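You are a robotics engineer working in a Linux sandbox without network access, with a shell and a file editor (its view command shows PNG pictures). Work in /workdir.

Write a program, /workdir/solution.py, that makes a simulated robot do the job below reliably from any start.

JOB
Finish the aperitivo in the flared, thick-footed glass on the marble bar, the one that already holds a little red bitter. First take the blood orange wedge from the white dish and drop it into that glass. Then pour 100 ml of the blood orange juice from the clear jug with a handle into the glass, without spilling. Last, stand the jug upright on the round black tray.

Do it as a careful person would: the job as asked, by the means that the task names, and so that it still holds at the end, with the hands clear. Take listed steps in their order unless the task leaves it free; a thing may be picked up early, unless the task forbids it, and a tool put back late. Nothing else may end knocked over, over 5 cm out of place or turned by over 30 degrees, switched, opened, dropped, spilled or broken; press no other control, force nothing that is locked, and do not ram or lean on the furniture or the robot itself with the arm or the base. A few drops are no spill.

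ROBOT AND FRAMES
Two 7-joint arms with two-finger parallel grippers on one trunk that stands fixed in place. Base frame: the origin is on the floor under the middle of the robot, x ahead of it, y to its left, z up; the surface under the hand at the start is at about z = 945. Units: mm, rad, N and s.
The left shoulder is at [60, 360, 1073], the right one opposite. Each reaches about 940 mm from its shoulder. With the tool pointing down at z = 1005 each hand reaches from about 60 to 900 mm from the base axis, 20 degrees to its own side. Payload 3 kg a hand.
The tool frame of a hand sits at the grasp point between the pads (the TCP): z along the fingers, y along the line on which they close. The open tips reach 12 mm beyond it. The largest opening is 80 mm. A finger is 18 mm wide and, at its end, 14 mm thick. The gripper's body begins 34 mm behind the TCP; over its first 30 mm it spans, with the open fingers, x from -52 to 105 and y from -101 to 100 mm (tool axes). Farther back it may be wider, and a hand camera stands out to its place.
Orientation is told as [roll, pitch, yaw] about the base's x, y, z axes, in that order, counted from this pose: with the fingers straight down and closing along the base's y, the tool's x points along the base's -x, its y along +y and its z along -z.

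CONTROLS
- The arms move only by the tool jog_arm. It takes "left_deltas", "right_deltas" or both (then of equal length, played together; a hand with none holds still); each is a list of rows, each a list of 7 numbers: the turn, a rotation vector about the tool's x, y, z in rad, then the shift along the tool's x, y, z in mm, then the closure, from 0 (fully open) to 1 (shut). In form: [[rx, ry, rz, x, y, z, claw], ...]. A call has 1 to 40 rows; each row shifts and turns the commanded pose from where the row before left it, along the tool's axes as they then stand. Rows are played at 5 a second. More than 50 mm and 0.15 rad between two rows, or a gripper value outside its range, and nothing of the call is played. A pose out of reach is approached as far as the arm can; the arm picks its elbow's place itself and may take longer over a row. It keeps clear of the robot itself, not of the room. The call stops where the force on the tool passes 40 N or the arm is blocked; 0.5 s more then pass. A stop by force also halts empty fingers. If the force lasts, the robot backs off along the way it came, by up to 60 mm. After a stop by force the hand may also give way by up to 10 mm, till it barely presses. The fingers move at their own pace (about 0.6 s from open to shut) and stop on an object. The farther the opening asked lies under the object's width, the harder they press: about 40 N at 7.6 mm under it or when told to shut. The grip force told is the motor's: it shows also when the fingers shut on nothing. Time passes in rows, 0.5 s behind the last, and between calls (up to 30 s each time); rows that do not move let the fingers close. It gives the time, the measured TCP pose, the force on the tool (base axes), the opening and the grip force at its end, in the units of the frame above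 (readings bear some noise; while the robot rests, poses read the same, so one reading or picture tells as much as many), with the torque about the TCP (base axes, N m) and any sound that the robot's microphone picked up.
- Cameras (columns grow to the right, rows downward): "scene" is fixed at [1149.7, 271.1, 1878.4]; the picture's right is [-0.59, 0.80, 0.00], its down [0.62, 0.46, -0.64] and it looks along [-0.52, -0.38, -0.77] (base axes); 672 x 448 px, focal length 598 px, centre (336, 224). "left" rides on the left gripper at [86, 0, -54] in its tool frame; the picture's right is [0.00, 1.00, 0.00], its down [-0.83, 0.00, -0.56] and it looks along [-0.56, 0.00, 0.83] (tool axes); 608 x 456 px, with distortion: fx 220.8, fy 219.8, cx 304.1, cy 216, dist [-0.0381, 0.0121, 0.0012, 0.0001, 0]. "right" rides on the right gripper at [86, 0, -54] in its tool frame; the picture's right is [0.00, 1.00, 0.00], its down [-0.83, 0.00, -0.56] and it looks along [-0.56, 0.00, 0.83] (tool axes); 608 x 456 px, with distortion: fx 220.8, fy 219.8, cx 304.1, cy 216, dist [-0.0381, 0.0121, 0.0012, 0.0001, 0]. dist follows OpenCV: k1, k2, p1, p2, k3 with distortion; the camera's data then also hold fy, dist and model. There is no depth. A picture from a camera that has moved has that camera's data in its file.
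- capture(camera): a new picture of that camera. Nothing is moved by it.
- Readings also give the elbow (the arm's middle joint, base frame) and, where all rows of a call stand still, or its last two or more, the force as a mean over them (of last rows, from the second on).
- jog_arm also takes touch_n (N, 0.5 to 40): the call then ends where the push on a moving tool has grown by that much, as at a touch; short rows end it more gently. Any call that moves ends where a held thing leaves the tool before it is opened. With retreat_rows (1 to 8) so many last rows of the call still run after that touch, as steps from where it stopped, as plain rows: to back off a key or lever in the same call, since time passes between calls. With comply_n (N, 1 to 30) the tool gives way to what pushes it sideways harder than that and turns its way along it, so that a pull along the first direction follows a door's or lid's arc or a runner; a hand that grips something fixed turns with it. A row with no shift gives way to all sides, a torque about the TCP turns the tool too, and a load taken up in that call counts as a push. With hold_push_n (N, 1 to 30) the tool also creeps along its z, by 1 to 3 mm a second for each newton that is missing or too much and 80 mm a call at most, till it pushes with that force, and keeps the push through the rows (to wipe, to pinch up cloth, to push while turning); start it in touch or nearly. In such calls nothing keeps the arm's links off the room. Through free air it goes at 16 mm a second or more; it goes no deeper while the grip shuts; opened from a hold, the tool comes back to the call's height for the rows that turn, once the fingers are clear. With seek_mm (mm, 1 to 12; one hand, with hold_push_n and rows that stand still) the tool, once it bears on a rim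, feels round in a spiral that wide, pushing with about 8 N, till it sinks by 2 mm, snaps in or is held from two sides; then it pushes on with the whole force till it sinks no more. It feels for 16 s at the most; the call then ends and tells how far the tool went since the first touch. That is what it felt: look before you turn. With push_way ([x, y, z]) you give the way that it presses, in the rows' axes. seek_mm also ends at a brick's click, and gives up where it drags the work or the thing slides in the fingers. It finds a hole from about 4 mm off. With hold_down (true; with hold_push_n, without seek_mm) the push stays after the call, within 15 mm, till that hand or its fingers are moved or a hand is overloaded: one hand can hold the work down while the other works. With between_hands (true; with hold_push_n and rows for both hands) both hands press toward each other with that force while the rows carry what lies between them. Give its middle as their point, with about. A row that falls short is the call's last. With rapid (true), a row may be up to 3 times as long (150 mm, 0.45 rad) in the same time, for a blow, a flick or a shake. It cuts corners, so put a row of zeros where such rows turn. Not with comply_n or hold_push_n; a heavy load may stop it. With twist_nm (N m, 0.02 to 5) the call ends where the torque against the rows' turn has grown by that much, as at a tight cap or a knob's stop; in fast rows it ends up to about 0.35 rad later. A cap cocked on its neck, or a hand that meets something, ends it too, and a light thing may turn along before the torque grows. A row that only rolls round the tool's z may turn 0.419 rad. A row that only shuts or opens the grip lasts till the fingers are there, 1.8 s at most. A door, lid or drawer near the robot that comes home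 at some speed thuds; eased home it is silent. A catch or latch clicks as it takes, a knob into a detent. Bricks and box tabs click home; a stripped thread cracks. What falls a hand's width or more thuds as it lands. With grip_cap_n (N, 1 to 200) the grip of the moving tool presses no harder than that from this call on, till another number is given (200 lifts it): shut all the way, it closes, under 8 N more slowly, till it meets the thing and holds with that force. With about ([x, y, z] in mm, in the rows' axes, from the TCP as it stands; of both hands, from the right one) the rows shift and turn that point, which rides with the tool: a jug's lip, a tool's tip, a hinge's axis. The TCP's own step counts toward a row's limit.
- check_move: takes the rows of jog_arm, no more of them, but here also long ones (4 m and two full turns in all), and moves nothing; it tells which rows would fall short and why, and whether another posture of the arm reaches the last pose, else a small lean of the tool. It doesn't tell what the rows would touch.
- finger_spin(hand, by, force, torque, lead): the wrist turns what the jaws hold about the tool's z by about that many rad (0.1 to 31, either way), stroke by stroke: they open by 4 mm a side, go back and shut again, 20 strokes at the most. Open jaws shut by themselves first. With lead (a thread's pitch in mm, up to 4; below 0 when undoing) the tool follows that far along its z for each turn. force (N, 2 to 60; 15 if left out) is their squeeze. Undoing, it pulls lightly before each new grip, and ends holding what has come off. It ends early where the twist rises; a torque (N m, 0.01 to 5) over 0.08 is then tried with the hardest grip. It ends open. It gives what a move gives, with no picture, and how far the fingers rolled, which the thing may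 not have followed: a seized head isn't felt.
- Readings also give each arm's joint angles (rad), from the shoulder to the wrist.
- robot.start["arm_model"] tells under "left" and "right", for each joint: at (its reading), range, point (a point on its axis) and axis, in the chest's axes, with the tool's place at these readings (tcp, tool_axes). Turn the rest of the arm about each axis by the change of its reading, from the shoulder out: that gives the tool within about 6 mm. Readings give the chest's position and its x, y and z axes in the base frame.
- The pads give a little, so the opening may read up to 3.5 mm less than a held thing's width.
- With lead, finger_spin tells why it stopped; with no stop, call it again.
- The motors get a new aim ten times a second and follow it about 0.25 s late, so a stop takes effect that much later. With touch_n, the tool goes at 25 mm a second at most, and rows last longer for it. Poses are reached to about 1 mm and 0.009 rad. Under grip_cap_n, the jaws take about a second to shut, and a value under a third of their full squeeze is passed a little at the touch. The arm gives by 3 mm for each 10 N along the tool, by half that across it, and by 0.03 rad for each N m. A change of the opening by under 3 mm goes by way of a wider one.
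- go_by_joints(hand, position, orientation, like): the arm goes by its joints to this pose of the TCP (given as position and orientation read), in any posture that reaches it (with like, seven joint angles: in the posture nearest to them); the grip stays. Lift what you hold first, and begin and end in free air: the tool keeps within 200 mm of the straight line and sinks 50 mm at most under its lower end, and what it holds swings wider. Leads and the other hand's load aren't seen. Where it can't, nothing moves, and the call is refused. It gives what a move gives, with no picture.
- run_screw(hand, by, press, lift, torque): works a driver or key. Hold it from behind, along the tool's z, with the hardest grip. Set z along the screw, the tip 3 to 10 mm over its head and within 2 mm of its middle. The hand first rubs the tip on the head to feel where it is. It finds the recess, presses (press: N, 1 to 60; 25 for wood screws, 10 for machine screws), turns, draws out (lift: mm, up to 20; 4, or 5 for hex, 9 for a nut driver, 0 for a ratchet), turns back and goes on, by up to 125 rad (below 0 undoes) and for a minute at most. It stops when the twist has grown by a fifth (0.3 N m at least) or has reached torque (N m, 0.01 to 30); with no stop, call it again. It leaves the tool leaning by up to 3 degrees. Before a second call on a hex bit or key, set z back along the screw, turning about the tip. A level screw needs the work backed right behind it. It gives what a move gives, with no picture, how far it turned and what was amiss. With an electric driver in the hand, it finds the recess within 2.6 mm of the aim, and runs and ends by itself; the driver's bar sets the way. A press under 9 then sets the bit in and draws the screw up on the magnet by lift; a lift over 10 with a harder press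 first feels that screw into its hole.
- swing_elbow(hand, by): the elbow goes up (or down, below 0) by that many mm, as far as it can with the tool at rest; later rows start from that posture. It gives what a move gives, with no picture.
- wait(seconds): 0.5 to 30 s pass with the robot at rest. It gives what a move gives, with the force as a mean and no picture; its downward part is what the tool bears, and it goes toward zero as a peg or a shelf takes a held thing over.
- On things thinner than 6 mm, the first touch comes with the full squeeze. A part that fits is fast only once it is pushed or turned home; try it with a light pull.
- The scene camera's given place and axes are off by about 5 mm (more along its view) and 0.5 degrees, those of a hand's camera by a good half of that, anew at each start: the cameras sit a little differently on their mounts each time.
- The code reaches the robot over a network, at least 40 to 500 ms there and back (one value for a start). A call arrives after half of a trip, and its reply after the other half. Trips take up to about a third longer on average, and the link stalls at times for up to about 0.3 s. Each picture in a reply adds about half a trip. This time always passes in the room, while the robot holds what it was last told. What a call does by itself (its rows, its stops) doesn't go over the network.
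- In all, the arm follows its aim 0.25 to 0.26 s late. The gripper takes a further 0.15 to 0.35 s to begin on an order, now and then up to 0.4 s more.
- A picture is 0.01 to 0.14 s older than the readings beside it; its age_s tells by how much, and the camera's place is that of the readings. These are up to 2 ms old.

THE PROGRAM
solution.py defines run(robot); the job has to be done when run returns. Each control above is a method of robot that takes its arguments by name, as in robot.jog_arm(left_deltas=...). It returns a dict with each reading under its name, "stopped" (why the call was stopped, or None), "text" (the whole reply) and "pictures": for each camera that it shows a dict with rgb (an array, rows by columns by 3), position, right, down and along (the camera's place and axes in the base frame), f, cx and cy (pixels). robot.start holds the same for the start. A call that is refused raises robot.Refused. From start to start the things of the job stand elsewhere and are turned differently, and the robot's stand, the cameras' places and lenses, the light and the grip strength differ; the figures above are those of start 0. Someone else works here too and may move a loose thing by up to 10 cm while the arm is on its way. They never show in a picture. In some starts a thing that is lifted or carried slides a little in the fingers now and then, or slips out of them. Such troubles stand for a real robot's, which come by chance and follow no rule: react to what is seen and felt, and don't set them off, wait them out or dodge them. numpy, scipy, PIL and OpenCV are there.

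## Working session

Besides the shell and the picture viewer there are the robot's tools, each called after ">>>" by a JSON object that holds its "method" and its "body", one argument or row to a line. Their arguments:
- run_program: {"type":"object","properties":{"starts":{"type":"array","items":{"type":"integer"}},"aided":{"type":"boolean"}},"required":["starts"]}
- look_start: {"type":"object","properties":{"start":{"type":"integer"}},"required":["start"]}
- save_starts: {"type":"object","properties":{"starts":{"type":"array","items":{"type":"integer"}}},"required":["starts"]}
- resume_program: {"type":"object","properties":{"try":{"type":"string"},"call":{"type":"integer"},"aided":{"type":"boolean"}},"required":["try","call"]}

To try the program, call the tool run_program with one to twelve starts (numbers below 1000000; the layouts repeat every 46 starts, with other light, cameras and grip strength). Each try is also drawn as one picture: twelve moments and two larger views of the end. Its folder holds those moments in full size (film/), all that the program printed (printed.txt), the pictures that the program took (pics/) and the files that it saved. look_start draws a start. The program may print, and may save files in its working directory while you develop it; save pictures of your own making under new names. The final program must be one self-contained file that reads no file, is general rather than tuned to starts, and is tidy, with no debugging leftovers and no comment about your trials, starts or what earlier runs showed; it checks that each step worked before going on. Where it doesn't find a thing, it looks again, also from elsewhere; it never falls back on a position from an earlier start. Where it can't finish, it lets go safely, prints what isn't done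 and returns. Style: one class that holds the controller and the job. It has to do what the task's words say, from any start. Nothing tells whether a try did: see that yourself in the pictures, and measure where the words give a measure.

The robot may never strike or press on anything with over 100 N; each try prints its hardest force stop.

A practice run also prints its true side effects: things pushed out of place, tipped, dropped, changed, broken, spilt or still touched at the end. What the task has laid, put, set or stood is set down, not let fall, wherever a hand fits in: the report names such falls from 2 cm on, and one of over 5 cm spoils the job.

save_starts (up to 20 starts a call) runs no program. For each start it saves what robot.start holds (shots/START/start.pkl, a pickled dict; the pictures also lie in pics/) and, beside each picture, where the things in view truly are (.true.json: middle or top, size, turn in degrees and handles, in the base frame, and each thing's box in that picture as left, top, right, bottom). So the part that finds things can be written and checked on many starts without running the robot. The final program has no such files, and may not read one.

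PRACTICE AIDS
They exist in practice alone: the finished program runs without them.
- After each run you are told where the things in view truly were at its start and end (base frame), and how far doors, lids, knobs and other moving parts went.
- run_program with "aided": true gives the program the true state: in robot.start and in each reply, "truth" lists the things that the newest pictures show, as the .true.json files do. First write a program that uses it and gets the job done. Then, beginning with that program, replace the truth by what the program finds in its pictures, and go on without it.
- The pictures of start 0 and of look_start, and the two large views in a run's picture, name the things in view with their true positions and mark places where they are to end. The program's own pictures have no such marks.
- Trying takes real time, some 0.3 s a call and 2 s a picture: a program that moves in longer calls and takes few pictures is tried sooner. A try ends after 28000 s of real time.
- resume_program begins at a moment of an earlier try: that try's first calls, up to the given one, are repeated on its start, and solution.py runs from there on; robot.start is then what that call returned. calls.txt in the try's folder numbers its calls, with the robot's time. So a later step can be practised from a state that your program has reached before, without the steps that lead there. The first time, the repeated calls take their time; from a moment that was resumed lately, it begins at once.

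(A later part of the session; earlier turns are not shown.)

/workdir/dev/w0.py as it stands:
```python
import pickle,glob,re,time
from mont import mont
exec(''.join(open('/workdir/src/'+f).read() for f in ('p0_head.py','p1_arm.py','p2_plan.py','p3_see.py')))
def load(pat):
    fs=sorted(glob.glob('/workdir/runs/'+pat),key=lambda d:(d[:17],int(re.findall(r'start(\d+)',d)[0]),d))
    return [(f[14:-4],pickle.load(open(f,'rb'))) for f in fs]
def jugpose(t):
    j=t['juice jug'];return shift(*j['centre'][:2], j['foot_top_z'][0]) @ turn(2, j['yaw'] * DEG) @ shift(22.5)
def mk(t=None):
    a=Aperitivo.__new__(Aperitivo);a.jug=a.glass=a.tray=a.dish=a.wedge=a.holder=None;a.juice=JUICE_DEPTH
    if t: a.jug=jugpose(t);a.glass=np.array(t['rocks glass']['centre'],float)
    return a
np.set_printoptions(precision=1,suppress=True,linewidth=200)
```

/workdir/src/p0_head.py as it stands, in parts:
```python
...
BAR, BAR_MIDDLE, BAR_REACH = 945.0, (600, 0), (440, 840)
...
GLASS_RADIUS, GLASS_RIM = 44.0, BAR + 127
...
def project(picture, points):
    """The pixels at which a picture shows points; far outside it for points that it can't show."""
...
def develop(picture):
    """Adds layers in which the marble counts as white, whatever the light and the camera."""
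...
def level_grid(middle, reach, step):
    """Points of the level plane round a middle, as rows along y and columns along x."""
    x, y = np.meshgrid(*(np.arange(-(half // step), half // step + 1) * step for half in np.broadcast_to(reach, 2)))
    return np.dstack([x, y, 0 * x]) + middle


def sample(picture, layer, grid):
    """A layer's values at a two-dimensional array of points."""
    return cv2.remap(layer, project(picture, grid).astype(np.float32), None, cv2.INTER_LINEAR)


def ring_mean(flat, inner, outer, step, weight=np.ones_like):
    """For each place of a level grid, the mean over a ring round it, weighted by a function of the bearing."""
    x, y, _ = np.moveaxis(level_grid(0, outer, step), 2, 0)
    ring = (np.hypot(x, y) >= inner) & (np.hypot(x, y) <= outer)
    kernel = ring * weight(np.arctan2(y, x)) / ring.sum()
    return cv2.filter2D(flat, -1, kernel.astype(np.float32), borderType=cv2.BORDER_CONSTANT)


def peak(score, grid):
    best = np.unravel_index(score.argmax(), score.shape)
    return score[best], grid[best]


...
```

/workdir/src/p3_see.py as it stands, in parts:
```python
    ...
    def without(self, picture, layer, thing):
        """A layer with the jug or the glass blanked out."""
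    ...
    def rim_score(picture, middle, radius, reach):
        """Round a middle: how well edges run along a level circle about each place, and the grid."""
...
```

View /tmp/a.png

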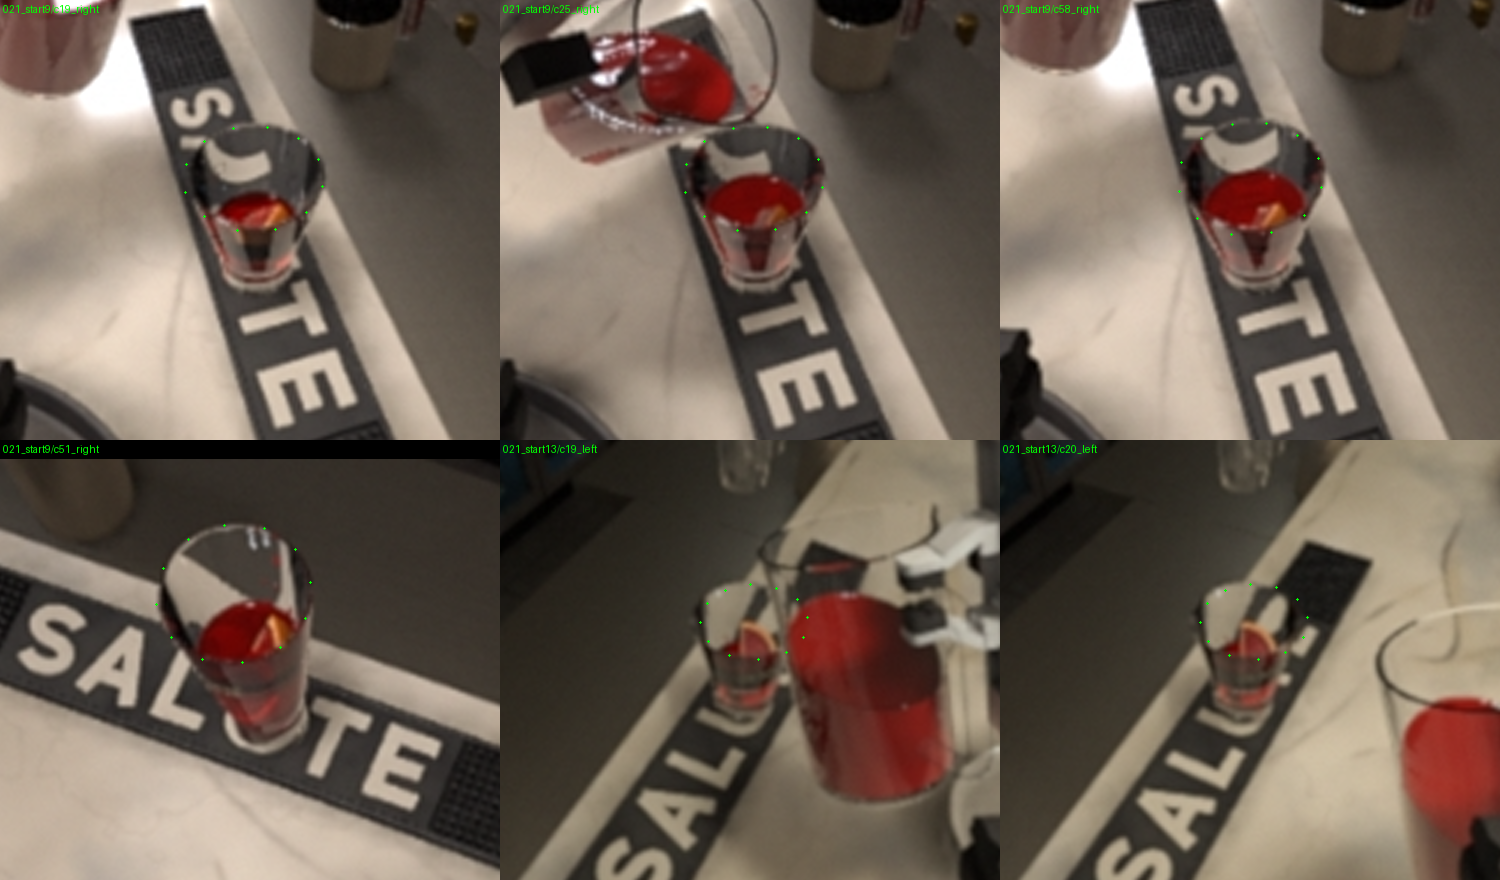

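```bash
cd /workdir/dev; cat > g2.py <<'E'
from w0 import *
L=load('021_start*/c*.pkl')
print(L[0][1]['truth']['rocks glass'])
rows=[]
for n,d in L:
    p=d['pic']
    if 'rocks glass' not in d['truth'] or 'scene' in n: continue
    g=np.array(d['truth']['rocks glass']['centre'],float)
    off=g-p['position'];dist=np.linalg.norm(off)
    if off@p['along']/dist<0.8 or dist>520 or -off[2]/dist<0.75: continue
    if d['holder'] and d['holder'] in n: continue
    P=develop(p);a=mk();a.jug=d['me']['jug']
    drink=np.maximum(P['red'],P['orange'])*a.without(P,P['seen'],'jug')
    s,rim=peak(*a.rim_score(P,(g[0],g[1],GLASS_RIM),43,8))
    best=(0,)
    for z in range(30,110,3):
        below=sample(P,drink,level_grid((rim[0],rim[1],BAR+z),50,1))
        r=np.hypot(*np.moveaxis(level_grid(0,50,1)[...,:2],2,0))
        for R in range(22,42,2):
            sc=below[r<R].mean()-below[(r>=R)&(r<R+8)].mean()
            if sc>best[0]:best=(sc,z,R)
    if len(best)>1: rows.append(((82-d['me']['juice'])/18,*best,s,n))
rows.sort()
for r in rows[::4]: print('%.2f sc %.2f z %d R %d rim %.2f %s'%r)
E
python g2.py
```

```text
{'name': 'rocks glass', 'centre': [938.0, 71.0, 1014.0], 'size': [89.0, 89.0, 115.0], 'yaw': -118.0, 'tilt': 0, 'foot_top_z': [957.0, 1072.0]}
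0.00 sc 0.01 z 90 R 40 rim 0.22 021_start2/c23_right
0.00 sc 0.29 z 72 R 22 rim 0.71 021_start44/c04_right
0.00 sc 0.37 z 69 R 22 rim 0.71 021_start24/c05_left
0.00 sc 0.42 z 75 R 22 rim 0.69 021_start12/c05_left
0.00 sc 0.47 z 72 R 22 rim 0.72 021_start24/c04_right
0.00 sc 0.48 z 75 R 22 rim 0.68 021_start7/c05_left
0.00 sc 0.50 z 108 R 32 rim 0.68 021_start16/c09_left
0.00 sc 0.51 z 81 R 24 rim 0.51 021_start16/c23_left
0.00 sc 0.52 z 90 R 26 rim 0.62 021_start13/c49_left
0.00 sc 0.52 z 108 R 30 rim 0.71 021_start36/c09_left
0.00 sc 0.53 z 90 R 26 rim 0.61 021_start13/c25_left
0.00 sc 0.54 z 87 R 26 rim 0.58 021_start18/c23_right
0.00 sc 0.56 z 78 R 28 rim 0.69 021_start4/c15_left
0.00 sc 0.57 z 93 R 26 rim 0.75 021_start7/c11_left
0.00 sc 0.57 z 108 R 28 rim 0.69 021_start44/c09_left
0.00 sc 0.58 z 93 R 24 rim 0.66 021_start44/c22_left
0.00 sc 0.58 z 90 R 30 rim 0.64 021_start4/c23_left
0.00 sc 0.59 z 90 R 28 rim 0.69 021_start4/c21_left
0.00 sc 0.60 z 75 R 22 rim 0.79 021_start7/c04_right
0.00 sc 0.61 z 108 R 28 rim 0.59 021_start4/c09_left
0.00 sc 0.70 z 51 R 34 rim 0.81 021_start4/c10_left
0.00 sc 0.74 z 72 R 24 rim 0.80 021_start6/c08_left
0.00 sc 0.77 z 69 R 26 rim 0.78 021_start36/c08_left
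0.00 sc 0.78 z 99 R 28 rim 0.86 021_start18/c10_left
0.00 sc 0.82 z 48 R 34 rim 0.62 021_start24/c10_left
0.00 sc 0.84 z 60 R 28 rim 0.80 021_start4/c08_left
0.00 sc 0.87 z 66 R 32 rim 0.83 021_start9/c10_left
0.41 sc 0.71 z 93 R 32 rim 0.55 021_start18/c25_right
0.43 sc 0.63 z 93 R 30 rim 0.53 021_start9/c69_right
0.43 sc 0.66 z 90 R 30 rim 0.66 021_start9/c63_left
0.44 sc 0.67 z 99 R 26 rim 0.60 021_start36/c58_left
0.61 sc 0.43 z 96 R 32 rim 0.50 021_start16/c25_left
1.01 sc 0.73 z 102 R 36 rim 0.75 021_start7/c38_left
1.06 sc 0.76 z 102 R 36 rim 0.77 021_start6/c36_left
1.12 sc 0.77 z 105 R 36 rim 0.76 021_start18/c37_right
1.14 sc 0.77 z 108 R 36 rim 0.72 021_start12/c34_right
```

```bash
cd /workdir/dev; cat > g3.py <<'E'
from w0 import *
L=load('021_start*/c*.pkl')
def scores(a,P,near,reach,level,w):
    P=dict(P,seen=a.without(P,P['seen'],'jug'))
    score,grid=a.rim_score(P,(*near[:2],GLASS_RIM),GLASS_RADIUS-1,reach)
    drink=np.maximum(P['red'],P['orange'])*P['seen']
    out=[]
    for z,R in level:
        below=sample(P,drink,level_grid((*near[:2],BAR+z),reach+54,1))
        out.append(score+w*(ring_mean(below,0,R,1)-ring_mean(below,R+12,R+24,1))[54:-54,54:-54])
    return out,grid
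res=[]
for n,d in L:
    p=d['pic']
    if 'rocks glass' not in d['truth']: continue
    g=np.array(d['truth']['rocks glass']['centre'],float)
    px=project(p,[g])[0]
    if not(30<px[0]<p['rgb'].shape[1]-30 and 30<px[1]<370): continue
    if d['holder'] and d['holder'] in n: continue
    off=g-p['position'];dist=np.linalg.norm(off)
    if 'scene' not in n and (off@p['along']/dist<0.75 or dist>700): continue
    P=develop(p);a=mk();a.jug=d['me']['jug'];q=(82-d['me']['juice'])/18
    S,grid=scores(a,P,g,120,[(43,26),(80+24*q,26),(80+24*q,24+6*q)],0.5)
    r=np.linalg.norm(grid[...,:2]-g[:2],axis=2)
    tol=16 if 'scene' in n else 12
    row=[(s[r<tol].max(),s[r>20].max()) for s in S]
    res.append((n,bool(d['holder']),dist,q,row,peak(S[2]*(r<tol),grid)[1][:2]-g[:2]))
pickle.dump(res,open('/tmp/g3.pkl','wb'))
for kind,f in (('scene',lambda r:'scene' in r[0]),('hand free',lambda r:'scene' not in r[0] and not r[1]),('spectator',lambda r:'scene' not in r[0] and r[1])):
    R=[r for r in res if f(r)]
    print(kind,len(R))
    for k in range(3):
        t=np.array([r[4][k] for r in R]);m=t[:,0]-t[:,1]
        print('  ',k,'true',np.round(np.percentile(t[:,0],[0,5,25,50]),2).tolist(),'false',np.round(np.percentile(t[:,1],[50,95,100]),2).tolist(),'margin',np.round(np.percentile(m,[0,5,25,50]),2).tolist())
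for r in res:
    if r[4][2][0]-r[4][2][1]<0.15: print(r[0],r[1],int(r[2]),'%.2f'%r[3],['%.2f/%.2f'%x for x in r[4]],r[5])
E
python g3.py
```

```text
scene 41
   0 true [0.22, 0.45, 0.56, 0.65] false [0.44, 0.63, 0.73] margin [-0.13, -0.02, 0.18, 0.21]
   1 true [0.22, 0.56, 0.64, 0.86] false [0.48, 0.69, 0.7] margin [-0.13, 0.15, 0.19, 0.42]
   2 true [0.22, 0.56, 0.64, 0.83] false [0.48, 0.67, 0.7] margin [-0.13, 0.13, 0.2, 0.39]
hand free 144
   0 true [0.0, 0.0, 0.57, 0.71] false [0.48, 0.67, 0.77] margin [-0.22, -0.15, 0.06, 0.21]
   1 true [0.0, 0.0, 0.74, 0.97] false [0.47, 0.66, 0.82] margin [-0.16, -0.13, 0.24, 0.46]
   2 true [0.0, 0.0, 0.76, 0.98] false [0.47, 0.66, 0.81] margin [-0.16, -0.12, 0.24, 0.49]
spectator 68
   0 true [0.01, 0.08, 0.42, 0.52] false [0.41, 0.67, 0.73] margin [-0.34, -0.22, -0.03, 0.08]
   1 true [0.01, 0.08, 0.63, 0.79] false [0.4, 0.57, 0.6] margin [-0.34, -0.22, 0.25, 0.36]
   2 true [0.01, 0.08, 0.64, 0.82] false [0.41, 0.57, 0.6] margin [-0.34, -0.22, 0.27, 0.39]
021_start2/c16_left False 516 0.00 ['0.00/0.16', '0.00/0.16', '0.00/0.16'] [ 4. -6.]
021_start2/c17_left False 483 0.00 ['0.00/0.13', '0.00/0.13', '0.00/0.13'] [-6.  1.]
021_start2/c23_right True 468 0.00 ['0.08/0.36', '0.08/0.36', '0.08/0.36'] [ 1. -6.]
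021_start2/c25_right True 467 0.33 ['0.10/0.35', '0.10/0.35', '0.10/0.35'] [-3. -8.]
021_start4/c16_right False 377 0.00 ['0.00/0.15', '0.00/0.15', '0.00/0.15'] [11.  4.]
021_start4/c17_right False 336 0.00 ['0.15/0.15', '0.15/0.15', '0.15/0.15'] [ 0. -4.]
021_start6/c01_scene False 1039 0.00 ['0.72/0.44', '0.57/0.44', '0.58/0.44'] [-8.  1.]
021_start6/c16_left True 582 0.00 ['0.21/0.24', '0.21/0.24', '0.21/0.24'] [0. 4.]
021_start6/c19_left True 583 0.00 ['0.44/0.37', '0.48/0.37', '0.47/0.37'] [0. 2.]
021_start6/c21_left True 583 0.00 ['0.01/0.35', '0.01/0.35', '0.01/0.35'] [11. -3.]
021_start6/c23_left True 583 0.57 ['0.02/0.24', '0.02/0.24', '0.02/0.24'] [4. 4.]
021_start6/c29_scene True 1039 1.06 ['0.55/0.50', '0.86/0.70', '0.80/0.67'] [-12.   7.]
021_start6/c32_scene False 1039 1.06 ['0.55/0.50', '0.85/0.70', '0.79/0.66'] [-13.   7.]
021_start7/c16_right False 366 0.00 ['0.12/0.18', '0.12/0.15', '0.12/0.15'] [  0. -11.]
021_start7/c17_right False 323 0.00 ['0.14/0.28', '0.13/0.19', '0.14/0.19'] [ -6. -10.]
021_start12/c20_left True 465 0.00 ['0.27/0.31', '0.37/0.31', '0.39/0.31'] [ 5. -2.]
021_start12/c22_left True 465 0.31 ['0.29/0.31', '0.45/0.31', '0.45/0.31'] [ 5. -4.]
021_start13/c09_left False 213 0.00 ['0.89/0.77', '0.94/0.82', '0.94/0.81'] [5. 9.]
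021_start13/c19_left True 585 0.00 ['0.29/0.37', '0.42/0.37', '0.43/0.37'] [7. 0.]
021_start13/c31_left True 583 0.00 ['0.31/0.37', '0.44/0.37', '0.45/0.37'] [7. 0.]
021_start13/c43_left True 583 0.00 ['0.28/0.37', '0.42/0.37', '0.43/0.37'] [7. 1.]
021_start13/c65_scene True 1221 1.02 ['0.22/0.35', '0.22/0.35', '0.22/0.35'] [-7. -6.]
021_start24/c13_left False 367 0.00 ['0.57/0.35', '0.34/0.31', '0.34/0.33'] [ 0. -3.]
021_start24/c16_right False 414 0.00 ['0.31/0.30', '0.12/0.25', '0.13/0.25'] [4. 8.]
021_start24/c17_right False 360 0.00 ['0.35/0.34', '0.18/0.28', '0.19/0.30'] [-8.  8.]
021_start36/c04_right False 549 0.00 ['0.43/0.47', '0.43/0.47', '0.43/0.47'] [4. 5.]
021_start36/c22_right True 582 0.00 ['0.09/0.28', '0.09/0.28', '0.09/0.28'] [5. 9.]
021_start36/c27_right False 549 0.00 ['0.34/0.48', '0.45/0.48', '0.47/0.48'] [ 6. -3.]
021_start36/c34_left False 611 0.00 ['0.18/0.32', '0.18/0.19', '0.20/0.20'] [  1. -11.]
021_start36/c40_right False 549 0.00 ['0.36/0.47', '0.50/0.47', '0.51/0.47'] [3. 2.]
021_start36/c44_left False 617 0.00 ['0.13/0.18', '0.14/0.14', '0.14/0.14'] [-6. -3.]
021_start36/c45_left False 590 0.00 ['0.00/0.00', '0.00/0.00', '0.00/0.00'] [-120. -120.]
021_start36/c77_right True 582 0.44 ['0.08/0.29', '0.08/0.29', '0.08/0.29'] [8. 8.]
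021_start44/c11_left False 370 0.00 ['0.36/0.55', '0.60/0.55', '0.62/0.55'] [-7. -2.]
021_start44/c13_right False 439 0.00 ['0.00/0.16', '0.00/0.16', '0.00/0.16'] [-8.  8.]
021_start44/c14_right False 401 0.00 ['0.00/0.03', '0.00/0.03', '0.00/0.03'] [ 1. -6.]
021_start44/c23_left False 370 0.00 ['0.35/0.55', '0.61/0.55', '0.63/0.55'] [-7. -2.]
021_start44/c25_right False 441 0.00 ['0.00/0.16', '0.00/0.15', '0.00/0.16'] [ 3. 11.]
021_start44/c26_right False 404 0.00 ['0.00/0.02', '0.00/0.02', '0.00/0.02'] [  5. -10.]
021_start44/c35_left False 372 0.00 ['0.33/0.55', '0.57/0.55', '0.59/0.55'] [-7. -2.]
021_start44/c37_right False 444 0.00 ['0.00/0.15', '0.00/0.15', '0.00/0.15'] [3. 2.]
021_start44/c38_right False 405 0.00 ['0.00/0.02', '0.00/0.02', '0.00/0.02'] [-8.  6.]
021_start44/c46_right False 445 0.00 ['0.00/0.15', '0.00/0.15', '0.00/0.15'] [10.  4.]
021_start44/c47_right False 407 0.00 ['0.00/0.08', '0.00/0.08', '0.00/0.08'] [-8.  5.]
021_start44/c58_right False 454 0.00 ['0.00/0.08', '0.00/0.08', '0.00/0.08'] [-2.  4.]
021_start44/c59_right False 410 0.00 ['0.14/0.14', '0.13/0.13', '0.13/0.13'] [4. 1.]
```

```bash
cd /workdir; for s in 44 36; do echo "=== $s"; grep -v "find_\|check_wedge\|locate_wedge" runs/021_start$s/printed.txt | cut -c1-150 | head -95; done
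```

```text
=== 44
26 #5 locate_glass [ 886.   23. 1072.] | (0.71, [ 886.   23. 1072.]) 
26 #5 locate_glass [ 884.   24. 1072.] | (0.77, [ 884.   24. 1072.]) 
26 #5 plan_wedge (left, [-0.2  0.2  0.8  1.6 -0.2  1.4 -0.9], <[0. 0. 0.] -0.0>) | 0.45 
55 #8 locate_glass [ 884.    24.5 1072. ] | (1.13, [ 884.    24.5 1072. ]) 
58 #9 locate_glass [ 885.    21.5 1072. ] | (1.06, [ 885.    21.5 1072. ]) 
65 #10 peel_in_glass True | 511.93 
76 #11 locate_jug <[ 690.5 -117.   945. ] 17.5> | (1.15, 1.09) 
79 #12 locate_jug <[ 692.  -115.5  945. ] 17.0> | (1.14, 1.11) 
84 #12 plan_jug (right, -1, [-1.3  0.3  1.4  2.   1.3  1.3 -0.5], None) | 0.41 
99 #13 fit_jug (0.16, <[ 690.8 -122.8  947.6] 17.2>) | [-2.4 -6.1  2.6  0.   0.   0. ] 
107 #14 fit_jug (0.12, <[ 692.2 -118.2  945.6] 17.2>) | [ 0.3 -2.1  0.6  0.   0.   0. ] 
     truth off [ 0 -3 -2] tilt 2.3 yaw 1
114 #15 fit_jug (0.13, <[ 633.5 -139.5 1021.2] 17.2>) | [ 0.  0.  0. -0.  0.  0.] 12.5
114 #15 see_hold 2.11 | [ 0.  0.  0. -0.  0.  0.] 12.5
114 #15 take_jug None | [ 0.  0.  0. -0.  0.  0.] 12.5
125 #15 watch left | 0.22 12.3
125 #16 locate_glass None | (0.42, [ 887.    25.5 1072. ]) 12.3
128 #17 locate_glass None | (0.45, [ 886.    25.5 1072. ]) 12.3
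Set back: the glass is no longer where it was.
144 STOP right stopped in row 10 (right hand): the force on the tool changed by as much as was asked; the <[ 636.  -132.5 1079.2] 177.3> goal <[ 636.2
158 #17 let_go None | None 
179 #22 locate_glass [ 886.    21.5 1072. ] | (0.73, [ 886.    21.5 1072. ]) 
179 #22 locate_glass [ 883.    24.5 1072. ] | (0.64, [ 883.    24.5 1072. ]) 
183 #23 locate_jug <[ 689. -119.  945.] 13.0> | (1.14, 1.13) 
187 #24 locate_jug <[ 690.  -116.5  945. ] 13.5> | (1.16, 1.15) 
192 #24 plan_jug (right, -1, [-1.5  0.5  1.6  2.1  1.3  1.1 -0.5], None) | 0.41 
207 #25 fit_jug (0.15, <[ 691.5 -120.4  944.1] 13.2>) | [ 1.4 -3.  -0.9  0.   0.   0. ] 
214 #26 fit_jug (0.13, <[ 690.  -119.5  945.2] 13.2>) | [ 0.1 -1.9  0.2  0.   0.   0. ] 
     truth off [-2 -2 -2] tilt 3.4 yaw 1
222 #27 fit_jug (0.13, <[ 626.8 -134.2 1021.9] 13.3>) | [ 0.   0.   0.  -0.   0.1  0. ] 12.8
222 #27 see_hold 3.92 | [ 0.   0.   0.  -0.   0.1  0. ] 12.8
222 #27 take_jug None | [ 0.   0.   0.  -0.   0.1  0. ] 12.8
233 #27 watch left | 0.22 12.8
233 #28 locate_glass None | (0.37, [ 887.5   25.  1072. ]) 12.8
236 #29 locate_glass None | (0.42, [ 886.5   25.  1072. ]) 12.8
Set back: the glass is no longer where it was.
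252 STOP right stopped in row 9 (right hand): the force on the tool changed by as much as was asked; the  <[ 631.4 -130.5 1081.2] 173.1> goal <[ 631.7
264 #29 let_go None | None 
287 #34 locate_glass [ 885.5   23.  1072. ] | (0.74, [ 885.5   23.  1072. ]) 
287 #34 locate_glass [ 882.5   25.  1072. ] | (0.62, [ 882.5   25.  1072. ]) 
291 #35 locate_jug <[ 684. -118.  945.] 11.5> | (1.15, 1.13) 
295 #36 locate_jug <[ 685. -116.  945.] 11.5> | (1.16, 1.14) 
300 #36 plan_jug (right, -1, [-1.5  0.5  1.7  2.1  1.3  1.  -0.5], None) | 0.41 
315 #37 fit_jug (0.15, <[ 686.4 -119.7  944.2] 11.5>) | [ 1.3 -3.  -0.8  0.   0.   0. ] 
323 #38 fit_jug (0.12, <[ 684.3 -119.5  945.5] 11.5>) | [-0.7 -2.4  0.5  0.   0.   0. ] 
Set back: the jug has not come up.
331 STOP right stopped in row 8 (right hand): the force on the tool changed by as much as was asked; the  <[ 630.1 -128.3 1081.2] 171.4> goal <[ 628.9
344 #38 let_go None | None 
367 #43 locate_glass [ 886.   23. 1072.] | (0.74, [ 886.   23. 1072.]) 
367 #43 locate_glass [ 883.   25. 1072.] | (0.67, [ 883.   25. 1072.]) 
371 #44 locate_jug <[ 683.5 -118.5  945. ] 8.0> | (1.16, 1.12) 
375 #45 locate_jug <[ 684.5 -117.   945. ] 8.0> | (1.16, 1.14) 
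380 #45 plan_jug (right, -1, [-1.5  0.8  1.8  2.2  1.1  0.7 -0.4], None) | 0.41 
395 #46 fit_jug (0.15, <[ 684.7 -121.5  945.3] 8.0>) | [ 0.2 -3.8  0.3  0.   0.   0. ] 
403 #47 fit_jug (0.12, <[ 684.3 -119.5  945.1] 8.0>) | [ 0.  -1.7  0.1  0.   0.   0. ] 
     truth off [-3 -6 -5] tilt 6.4 yaw -1
411 #48 fit_jug (0.11, <[ 612.8 -122.4 1023.8] 8.4>) | [0.  0.  0.  0.1 0.1 0. ] 13.3
411 #48 see_hold 5.41 | [0.  0.  0.  0.1 0.1 0. ] 13.3
411 #48 take_jug None | [0.  0.  0.  0.1 0.1 0. ] 13.3
421 #48 watch left | 0.22 13.3
421 #49 locate_glass None | (0.43, [ 887.5   26.  1072. ]) 13.3
424 #50 locate_glass None | (0.41, [ 887.5   25.  1072. ]) 13.3
Set back: the glass is no longer where it was.
440 STOP right stopped in row 8 (right hand): the force on the tool changed by as much as was asked; the  <[ 623.4 -126.6 1084.6] 168.1> goal <[ 624.8
453 #50 let_go None | None 
476 #55 locate_glass [ 885.5   23.  1072. ] | (0.72, [ 885.5   23.  1072. ]) 
476 #55 locate_glass [ 882.5   24.  1072. ] | (0.63, [ 882.5   24.  1072. ]) 
481 #56 locate_jug <[ 675.5 -129.   945. ] -1.0> | (1.13, 1.10) 
484 #57 locate_jug <[ 676.5 -127.   945. ] -1.0> | (1.16, 1.13) 
489 #57 plan_jug (right, -1, [-0.7 -0.3  0.7  2.3  1.9  1.4 -0.6], None) | 0.40 
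504 #58 fit_jug (0.16, <[ 677.  -132.6  945.2] -1.0>) | [ 1.1 -4.6  0.2  0.   0.   0. ] 
511 #59 fit_jug (0.15, <[ 679.9 -127.2  943.2] -1.0>) | [ 3.9  0.9 -1.8  0.   0.   0. ] 
     truth off [ 0 -1 -3] tilt 2.7 yaw -2
519 #60 fit_jug (0.15, <[ 616.  -125.8 1019. ] -1.0>) | [0. 0. 0. 0. 0. 0.] 12.4
519 #60 see_hold 2.83 | [0. 0. 0. 0. 0. 0.] 12.4
519 #60 take_jug None | [0. 0. 0. 0. 0. 0.] 12.4
528 #60 watch left | 0.22 15.7
528 #61 locate_glass None | (0.42, [ 887.    25.5 1072. ]) 15.7
531 #62 locate_glass None | (0.41, [ 887.    25.5 1072. ]) 15.7
Set back: the glass is no longer where it was.
545 STOP right the arm fell short <[ 616.4 -126.5 1106.9] 159.1> goal <[ 618.2 -127.8 1094.5] 159.0>
The hands can't get clear: the arm fell short.
Not done: 100 ml of juice into the glass; the jug onto the tray.
=== 36
25 #5 locate_glass None | (0.24, [ 673.  363. 1072.]) 
25 #5 locate_glass None | (0.35, [ 673.  341. 1072.]) 
25 #5 locate_glass None | (0.43, [ 942.   76. 1072.]) 
25 #5 locate_glass [ 944.   68. 1072.] | (0.65, [ 944.   68. 1072.]) 
25 #5 plan_wedge (left, [ 0.4  0.2 -0.5  1.6  0.1  1.4 -1.7], <[0. 0. 0.] -0.0>) | 0.19 
43 STOP left stopped in row 10 (left hand): the force on the tool changed by as much as was asked; the  <[676.2 410.2 962.4] 92.5> goal <[676.  410.  
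57 #8 locate_glass [ 941.   69. 1072.] | (1.10, [ 941.   69. 1072.]) 
60 #9 locate_glass [ 941.   70. 1072.] | (1.05, [ 941.   70. 1072.]) 
66 #10 peel_in_glass True | 347.22 
78 #11 locate_jug <[504.5 143.  945. ] 166.0> | (0.97, 0.85) 
83 #12 locate_jug <[504.  141.5 945. ] 165.5> | (0.97, 1.21) 
87 #12 plan_jug (left, 1, [-1.7  0.4  1.6  2.1  1.   1.8 -0.5], (0.58, right, [-0.   0.4  1.2  1.4 -0.4  1.6 -0.6], (<[ 448.3  123.3 1224. ] -84.2>, <
111 STOP right stopped in row 5 (right hand): the force on the tool changed by as much as was asked; the  <[ 544.8  122.6 1089.3] 63.9> goal <[ 544.2 
122 #13 shift_jug None | None 
126 #14 locate_jug <[507.8 138.7 945. ] -41.5> | (1.00, 1.20) 
131 #15 locate_jug <[506.8 137.7 945. ] -41.5> | (1.03, 1.14) 
134 #15 plan_jug (left, 1, [-1.7  0.4  1.6  2.1  1.   1.8 -0.5], (0.83, right, [ 0.4  0.2  0.4  1.4 -0.1  1.5 -0.4], (<[ 501.5   75.3 1224. ] -111.5>,
155 STOP right stopped in row 5 (right hand): the force on the tool changed by as much as was asked; the  <[ 546.9  119.7 1085. ] -116.2> goal <[ 547.
165 #16 shift_jug None | None 
169 #17 locate_jug <[509.1 137.7 945. ] -45.0> | (0.99, 1.19) 
174 #18 locate_jug <[508.6 136.7 945. ] -44.5> | (1.03, 1.15) 
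177 #18 plan_jug (left, 1, [-1.7  0.5  1.7  2.1  0.9  1.7 -0.4], None) | 0.38 
192 #19 fit_jug (0.15, <[504.9 137.3 946.7] -44.8>) | [-2.9 -2.7  1.7  0.   0.   0. ] 
199 #20 fit_jug (0.12, <[505.  135.6 946. ] -44.8>) | [-1.6 -3.8  1.   0.   0.   0. ] 
     truth off [ 0 -1  0] tilt 0.1 yaw 4
206 #21 fit_jug (0.14, <[ 468.1  176.9 1023.2] -44.7>) | [0. 0. 0. 0. 0. 0.] 12.1
206 #21 see_hold 0.12 | [0. 0. 0. 0. 0. 0.] 12.1
206 #21 take_jug None | [0. 0. 0. 0. 0. 0.] 12.1
219 #21 watch right | 0.10 11.9
219 #22 locate_glass None | (0.28, [ 887.  -23. 1072.]) 11.9
221 #23 locate_glass None | (0.43, [ 939.   73. 1072.]) 11.9
Set back: the glass is no longer where it was.
242 STOP left stopped in row 11 (left hand): the force on the tool changed by as much as was asked; the  <[ 469.2  177.6 1076.5] 155.2> goal <[ 468.1 
254 #23 let_go None | None 
276 #28 locate_glass None | (0.48, [ 856.  142. 1072.]) 
276 #28 locate_glass [ 944.   69. 1072.] | (0.55, [ 944.   69. 1072.]) 
280 #29 locate_jug <[511.5 139.  945. ] -40.0> | (1.02, 1.19) 
285 #30 locate_jug <[510.5 138.  945. ] -40.5> | (1.03, 1.11) 
289 #30 plan_jug (left, 1, [ 0.6 -0.6 -0.7  2.6  1.3  1.3 -0.5], (0.71, right, [ 0.7  0.2  0.1  1.4 -0.   1.5 -0.4], (<[ 502.7   74.1 1224. ] -110.3>,
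319 STOP right stopped in row 5 (right hand): the force on the tool changed by as much as was asked; the  <[ 555.9  142.2 1084.8] -86.0> goal <[ 555.4
329 #31 shift_jug None | None 
333 #32 locate_jug <[515.3 138.6 945. ] -15.5> | (1.02, 1.19) 
338 #33 locate_jug <[514.8 137.6 945. ] -15.5> | (1.03, 1.14) 
342 #33 plan_jug (left, 1, [ 0.7 -0.6 -0.7  2.6  1.3  1.2 -0.5], None) | 0.36 
356 #34 fit_jug (0.17, <[509.7 138.7 948.4] -15.5>) | [-5.2 -0.9  3.4  0.   0.   0. ] 
362 #35 fit_jug (0.14, <[513.2 135.  944.9] -15.5>) | [-0.9 -3.5 -0.1  0.   0.   0. ] 
     truth off [-2  0  0] tilt 0.7 yaw 2
369 #36 fit_jug (0.13, <[ 457.9  150.4 1022.1] -15.7>) | [ 0.  0.  0. -0.  0.  0.] 11.9
369 #36 see_hold 0.74 | [ 0.  0.  0. -0.  0.  0.] 11.9
369 #36 take_jug None | [ 0.  0.  0. -0.  0.  0.] 11.9
Set back: it found no way there; nothing moved.
392 STOP left stopped in row 13 (left hand): the force on the tool changed by as much as was asked; the  <[ 458.8  154.1 1075.2] -175.7> goal <[ 458.7
403 #36 let_go None | None 
424 #41 locate_glass None | (0.47, [ 856.  142. 1072.]) 
424 #41 locate_glass [ 944.   69. 1072.] | (0.56, [ 944.   69. 1072.]) 
429 #42 locate_jug <[515.5 143.5 945. ] -9.0> | (1.04, 1.18) 
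434 #43 locate_jug <[514.5 142.5 945. ] -9.0> | (1.04, 1.16) 
438 #43 plan_jug (left, -1, [-0.5 -0.6  1.4  2.2 -0.9  1.6  0.4], None) | 0.32 
467 #44 fit_jug (0.15, <[513.7 147.2 945.1] -9.0>) | [-2.   3.9  0.1  0.   0.   0. ] 
473 STOP left stopped in row 5 (left hand): the force on the tool changed by as much as was asked; the c <[ 457.2  152.6 1067.5] 151.3> goal <[ 457.7 
474 #45 fit_jug (0.12, <[515.1 146.7 944.5] -9.0>) | [-0.5  3.7 -0.5  0.   0.   0. ] 
     truth off [-1  1 -2] tilt 1.4 yaw 0
482 #46 fit_jug (0.13, <[ 456.3  158.  1022.1] -9.0>) | [0. 0. 0. 0. 0. 0.] 12.1
482 #46 see_hold 1.66 | [0. 0. 0. 0. 0. 0.] 12.1
482 #46 take_jug None | [0. 0. 0. 0. 0. 0.] 12.1
494 #46 watch right | 0.29 12.1
494 #47 locate_glass [ 940.   70. 1072.] | (0.57, [ 940.   70. 1072.]) 12.1
     truth off [1 0 0] tilt -1.2 yaw 0
494 #48 fit_jug (0.16, <[ 866.5  231.7 1099.5] -63.6>) | [0. 0. 0. 0. 0. 0.] 12.1
494 #48 see_hold 1.10 | [0. 0. 0. 0. 0. 0.] 12.1
497 #49 locate_glass [ 940.   71. 1072.] | (0.57, [ 940.   71. 1072.]) 12.1
553 #49 weigh_jug 8.43 | None 12.0
     truth off [0 0 0] tilt -1.1 yaw 0
553 #50 fit_jug (0.14, <[ 879.2  200.6 1058. ] -63.5>) | [0. 0. 0. 0. 0. 0.] 12.0
553 #50 see_hold 0.56 | [0. 0. 0. 0. 0. 0.] 12.0
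553 #51 locate_glass [ 940.   70. 1072.] | (0.50, [ 940.   70. 1072.]) 12.0
612 #51 weigh_jug 7.99 | None 12.0
44 ml are poured.
   dash sag=0.56 amount=0.48 rows=8 top=63.54 run=0.44 brim=57.50
     truth off [0 0 0] tilt -0.2 yaw -1
612 #52 fit_jug (0.14, <[ 877.8  201.  1059.5] -63.4>) | [0. 0. 0. 0. 0. 0.] 12.0
612 #52 see_hold 0.56 | [0. 0. 0. 0. 0. 0.] 12.0
612 #53 locate_glass [ 961.  103. 1072.] | (0.62, [ 961.  103. 1072.]) 12.0
Set back: the glass has been moved.
635 STOP left stopped in row 12 (left hand): the force on the tool changed by as much as was asked; the  <[ 457.1  154.  1076.5] 151.2> goal <[ 457.3 
647 #53 let_go None | None 
669 #58 locate_glass None | (0.46, [ 856.  142. 1072.]) 
669 #58 locate_glass [ 990.   63. 1072.] | (0.55, [ 990.   63. 1072.]) 
674 #59 locate_jug <[513.5 144.5 945. ] -11.5> | (1.02, 1.19) 
679 #60 locate_jug <[513.  143.5 945. ] -11.5> | (1.02, 1.15) 
Set back: no arm can take the jug where it stands.
682 #60 let_go None | None 
731 #65 locate_glass None | (0.42, [ 986.  103. 1072.]) 
731 #65 locate_glass [ 941.   70. 1072.] | (0.55, [ 941.   70. 1072.]) 
735 #66 locate_jug <[514.  144.5 945. ] -11.5> | (1.02, 1.19) 
```

```bash
cd /workdir; for s in 2 4 6 7 12 16 18 24; do echo "=== $s"; grep -A400 "take_jug" runs/021_start$s/printed.txt | grep "see_hold\|truth off\|dash\|weigh" | cut -c1-100 | sed 's/| \[.*\]//' | tr '\n' ';' | sed 's/  */ /g'; echo; done
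```

```text
=== 2
 truth off [ 0 0 -1] tilt 0.1 yaw 0;159 #20 see_hold 3.06 12.2;217 #21 weigh_jug 8.44 | None 12.5; truth off [1 0 1] tilt -1.6 yaw 0;217 #22 see_hold 1.84 12.5;274 #23 weigh_jug 8.11 | None 12.5; dash sag=1.84 amount=0.48 rows=8 top=63.54 run=0.33 brim=58.39; truth off [1 1 2] tilt -2.0 yaw 0;274 #24 see_hold 0.47 12.5;333 #25 weigh_jug 7.35 | None 12.5; dash sag=0.47 amount=0.66 rows=12 top=67.82 run=0.76 brim=59.70; truth off [-1 1 -1] tilt 0.9 yaw 1; truth off [-1 1 -1] tilt 0.9 yaw 1;339 #29 see_hold 1.96 12.5; truth off [-1 1 -1] tilt 0.7 yaw 0;348 #30 see_hold 2.46 12.6; truth off [0 1 0] tilt 0.5 yaw 0;
=== 4
 truth off [ 0 -1 1] tilt -0.1 yaw 0;167 #20 see_hold 0.99 12.1;226 #21 weigh_jug 8.39 | None 11.6; truth off [ 0 -1 1] tilt -1.2 yaw 4;226 #22 see_hold 0.12 11.6;284 #23 weigh_jug 8.00 | None 11.6; dash sag=0.12 amount=0.48 rows=8 top=63.54 run=0.40 brim=57.80; truth off [-1 -1 0] tilt -0.3 yaw 4;284 #24 see_hold 0.12 11.6;343 #25 weigh_jug 7.35 | None 11.6; dash sag=0.12 amount=0.59 rows=10 top=67.26 run=0.65 brim=59.85; truth off [-1 0 1] tilt -0.4 yaw 4; truth off [-1 0 1] tilt -0.4 yaw 4;349 #29 see_hold 0.00 11.6; truth off [-1 -1 -1] tilt 1.7 yaw 3;360 #30 see_hold 1.10 11.7; truth off [0 0 0] tilt 0.3 yaw 3;
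=== 6
 truth off [-1 1 0] tilt 0.9 yaw 0;119 #18 see_hold 0.99 12.1;176 #19 weigh_jug 8.45 | None 12.0; truth off [-1 0 0] tilt -0.0 yaw 1;176 #20 see_hold 0.32 12.0;234 #21 weigh_jug 7.88 | None 12.0; dash sag=0.32 amount=0.48 rows=8 top=63.54 run=0.57 brim=56.55; truth off [-1 -1 0] tilt -0.3 yaw 0;234 #22 see_hold 0.03 12.0;292 #23 weigh_jug 7.38 | None 12.0; dash sag=0.03 amount=0.42 rows=7 top=66.02 run=0.50 brim=59.44; truth off [-1 0 -1] tilt 0.0 yaw -3; truth off [-1 0 -1] tilt 0.0 yaw -3;298 #27 see_hold 0.50 12.1; truth off [-2 1 -1] tilt 2.5 yaw -5;311 #28 see_hold 0.74 12.0; truth off [-1 1 -1] tilt 2.2 yaw -5;
=== 7
 truth off [-3 0 -1] tilt -0.1 yaw 0;165 #20 see_hold 0.29 12.0;223 #21 weigh_jug 8.41 | None 11.9; truth off [-2 2 1] tilt 0.2 yaw 0;223 #22 see_hold -0.18 11.9;281 #23 weigh_jug 7.93 | None 11.9; dash sag=-0.18 amount=0.48 rows=8 top=63.54 run=0.48 brim=57.16; truth off [-2 -1 0] tilt -0.0 yaw 0;281 #24 see_hold -0.18 11.9;340 #25 weigh_jug 7.41 | None 11.9; dash sag=-0.18 amount=0.51 rows=9 top=66.59 run=0.52 brim=59.96; truth off [-3 1 0] tilt -0.1 yaw 0; truth off [-3 1 0] tilt -0.1 yaw 0;346 #29 see_hold 0.24 11.9; truth off [-2 2 0] tilt 2.4 yaw 0;355 #30 see_hold 1.15 12.0; truth off [-2 1 1] tilt 0.4 yaw 0;
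=== 12
 truth off [-1 -1 0] tilt 0.1 yaw 0;113 #17 see_hold 2.14 12.5;171 #18 weigh_jug 8.43 | None 12.3; truth off [ 1 -2 1] tilt -1.0 yaw 0;171 #19 see_hold 1.28 12.3;230 #20 weigh_jug 8.12 | None 12.3; dash sag=1.28 amount=0.48 rows=8 top=63.54 run=0.31 brim=58.51; truth off [ 0 -1 0] tilt -1.0 yaw 0;230 #21 see_hold 0.62 12.3;289 #22 weigh_jug 7.29 | None 12.3; dash sag=0.62 amount=0.68 rows=12 top=67.95 run=0.84 brim=59.37; truth off [-1 -1 -1] tilt 1.2 yaw 0; truth off [-1 -1 -1] tilt 1.2 yaw 0;294 #26 see_hold 1.96 12.8; truth off [-1 -2 -1] tilt 1.2 yaw 0;308 #27 see_hold 2.58 12.9; truth off [-1 -2 0] tilt 0.5 yaw 0;
=== 16
 truth off [1 1 0] tilt -0.3 yaw -1;165 #20 see_hold 1.40 12.0;222 #21 weigh_jug 8.46 | None 11.9; truth off [1 1 1] tilt -1.2 yaw -1;222 #22 see_hold -0.00 11.9;280 #23 weigh_jug 7.85 | None 11.9; dash sag=-0.00 amount=0.48 rows=8 top=63.54 run=0.61 brim=56.30; truth off [ 0 1 -1] tilt 0.6 yaw 0;280 #24 see_hold 0.29 11.9;338 #25 weigh_jug 7.54 | None 11.9; dash sag=0.29 amount=0.38 rows=6 top=65.82 run=0.31 brim=60.60; truth off [0 1 0] tilt -0.5 yaw -1;338 #26 see_hold 0.32 11.9;394 #27 weigh_jug 7.45 | None 11.9; dash sag=0.32 amount=0.07 rows=4 top=65.36 run=0.09 brim=62.24; truth off [-1 1 -1] tilt 0.5 yaw -2; truth off [-1 1 -1] tilt 0.5 yaw -2;400 #31 see_hold 0.85 11.9; truth off [-1 0 -1] tilt 1.3 yaw -1;412 #32 see_hold 1.61 12.0; truth off [0 0 0] tilt -0.5 yaw -1;
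=== 18
 truth off [1 0 0] tilt -1.1 yaw 0;164 #20 see_hold 2.11 12.3;223 #21 weigh_jug 8.42 | None 12.0; truth off [2 0 1] tilt -2.0 yaw 5;223 #22 see_hold 0.18 12.0;282 #23 weigh_jug 8.01 | None 12.0; dash sag=0.18 amount=0.48 rows=8 top=63.54 run=0.41 brim=57.72; truth off [ 0 -1 0] tilt 0.0 yaw 5;282 #24 see_hold -0.12 12.0;341 #25 weigh_jug 7.30 | None 12.0; dash sag=-0.12 amount=0.58 rows=10 top=67.17 run=0.71 brim=59.35; truth off [0 0 0] tilt 0.2 yaw 5; truth off [0 0 0] tilt 0.2 yaw 5;347 #29 see_hold 0.00 12.0; truth off [-1 -1 -1] tilt 1.6 yaw 6;358 #30 see_hold 1.22 12.0; truth off [1 0 1] tilt 0.4 yaw 6;
=== 24
 truth off [ 1 0 -2] tilt 2.6 yaw 1;167 #20 see_hold 2.58 12.8;225 #21 weigh_jug 8.42 | None 12.7; truth off [ 2 -1 -1] tilt 1.1 yaw 1;225 #22 see_hold 1.43 12.7;283 #23 weigh_jug 7.98 | None 13.1; dash sag=1.43 amount=0.48 rows=8 top=63.54 run=0.44 brim=57.50; truth off [ 2 -2 -1] tilt 0.6 yaw 1;283 #24 see_hold 0.00 13.1;342 #25 weigh_jug 7.29 | None 13.3; dash sag=0.00 amount=0.55 rows=10 top=66.92 run=0.70 brim=59.17; truth off [-1 -2 -3] tilt 4.8 yaw 1; truth off [-1 -2 -3] tilt 4.8 yaw 1;347 #29 see_hold 2.70 13.0; truth off [-4 -2 -6] tilt 9.3 yaw 4;356 #30 see_hold 7.75 14.4; truth off [ 1 0 -3] tilt 3.5 yaw 4;
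```

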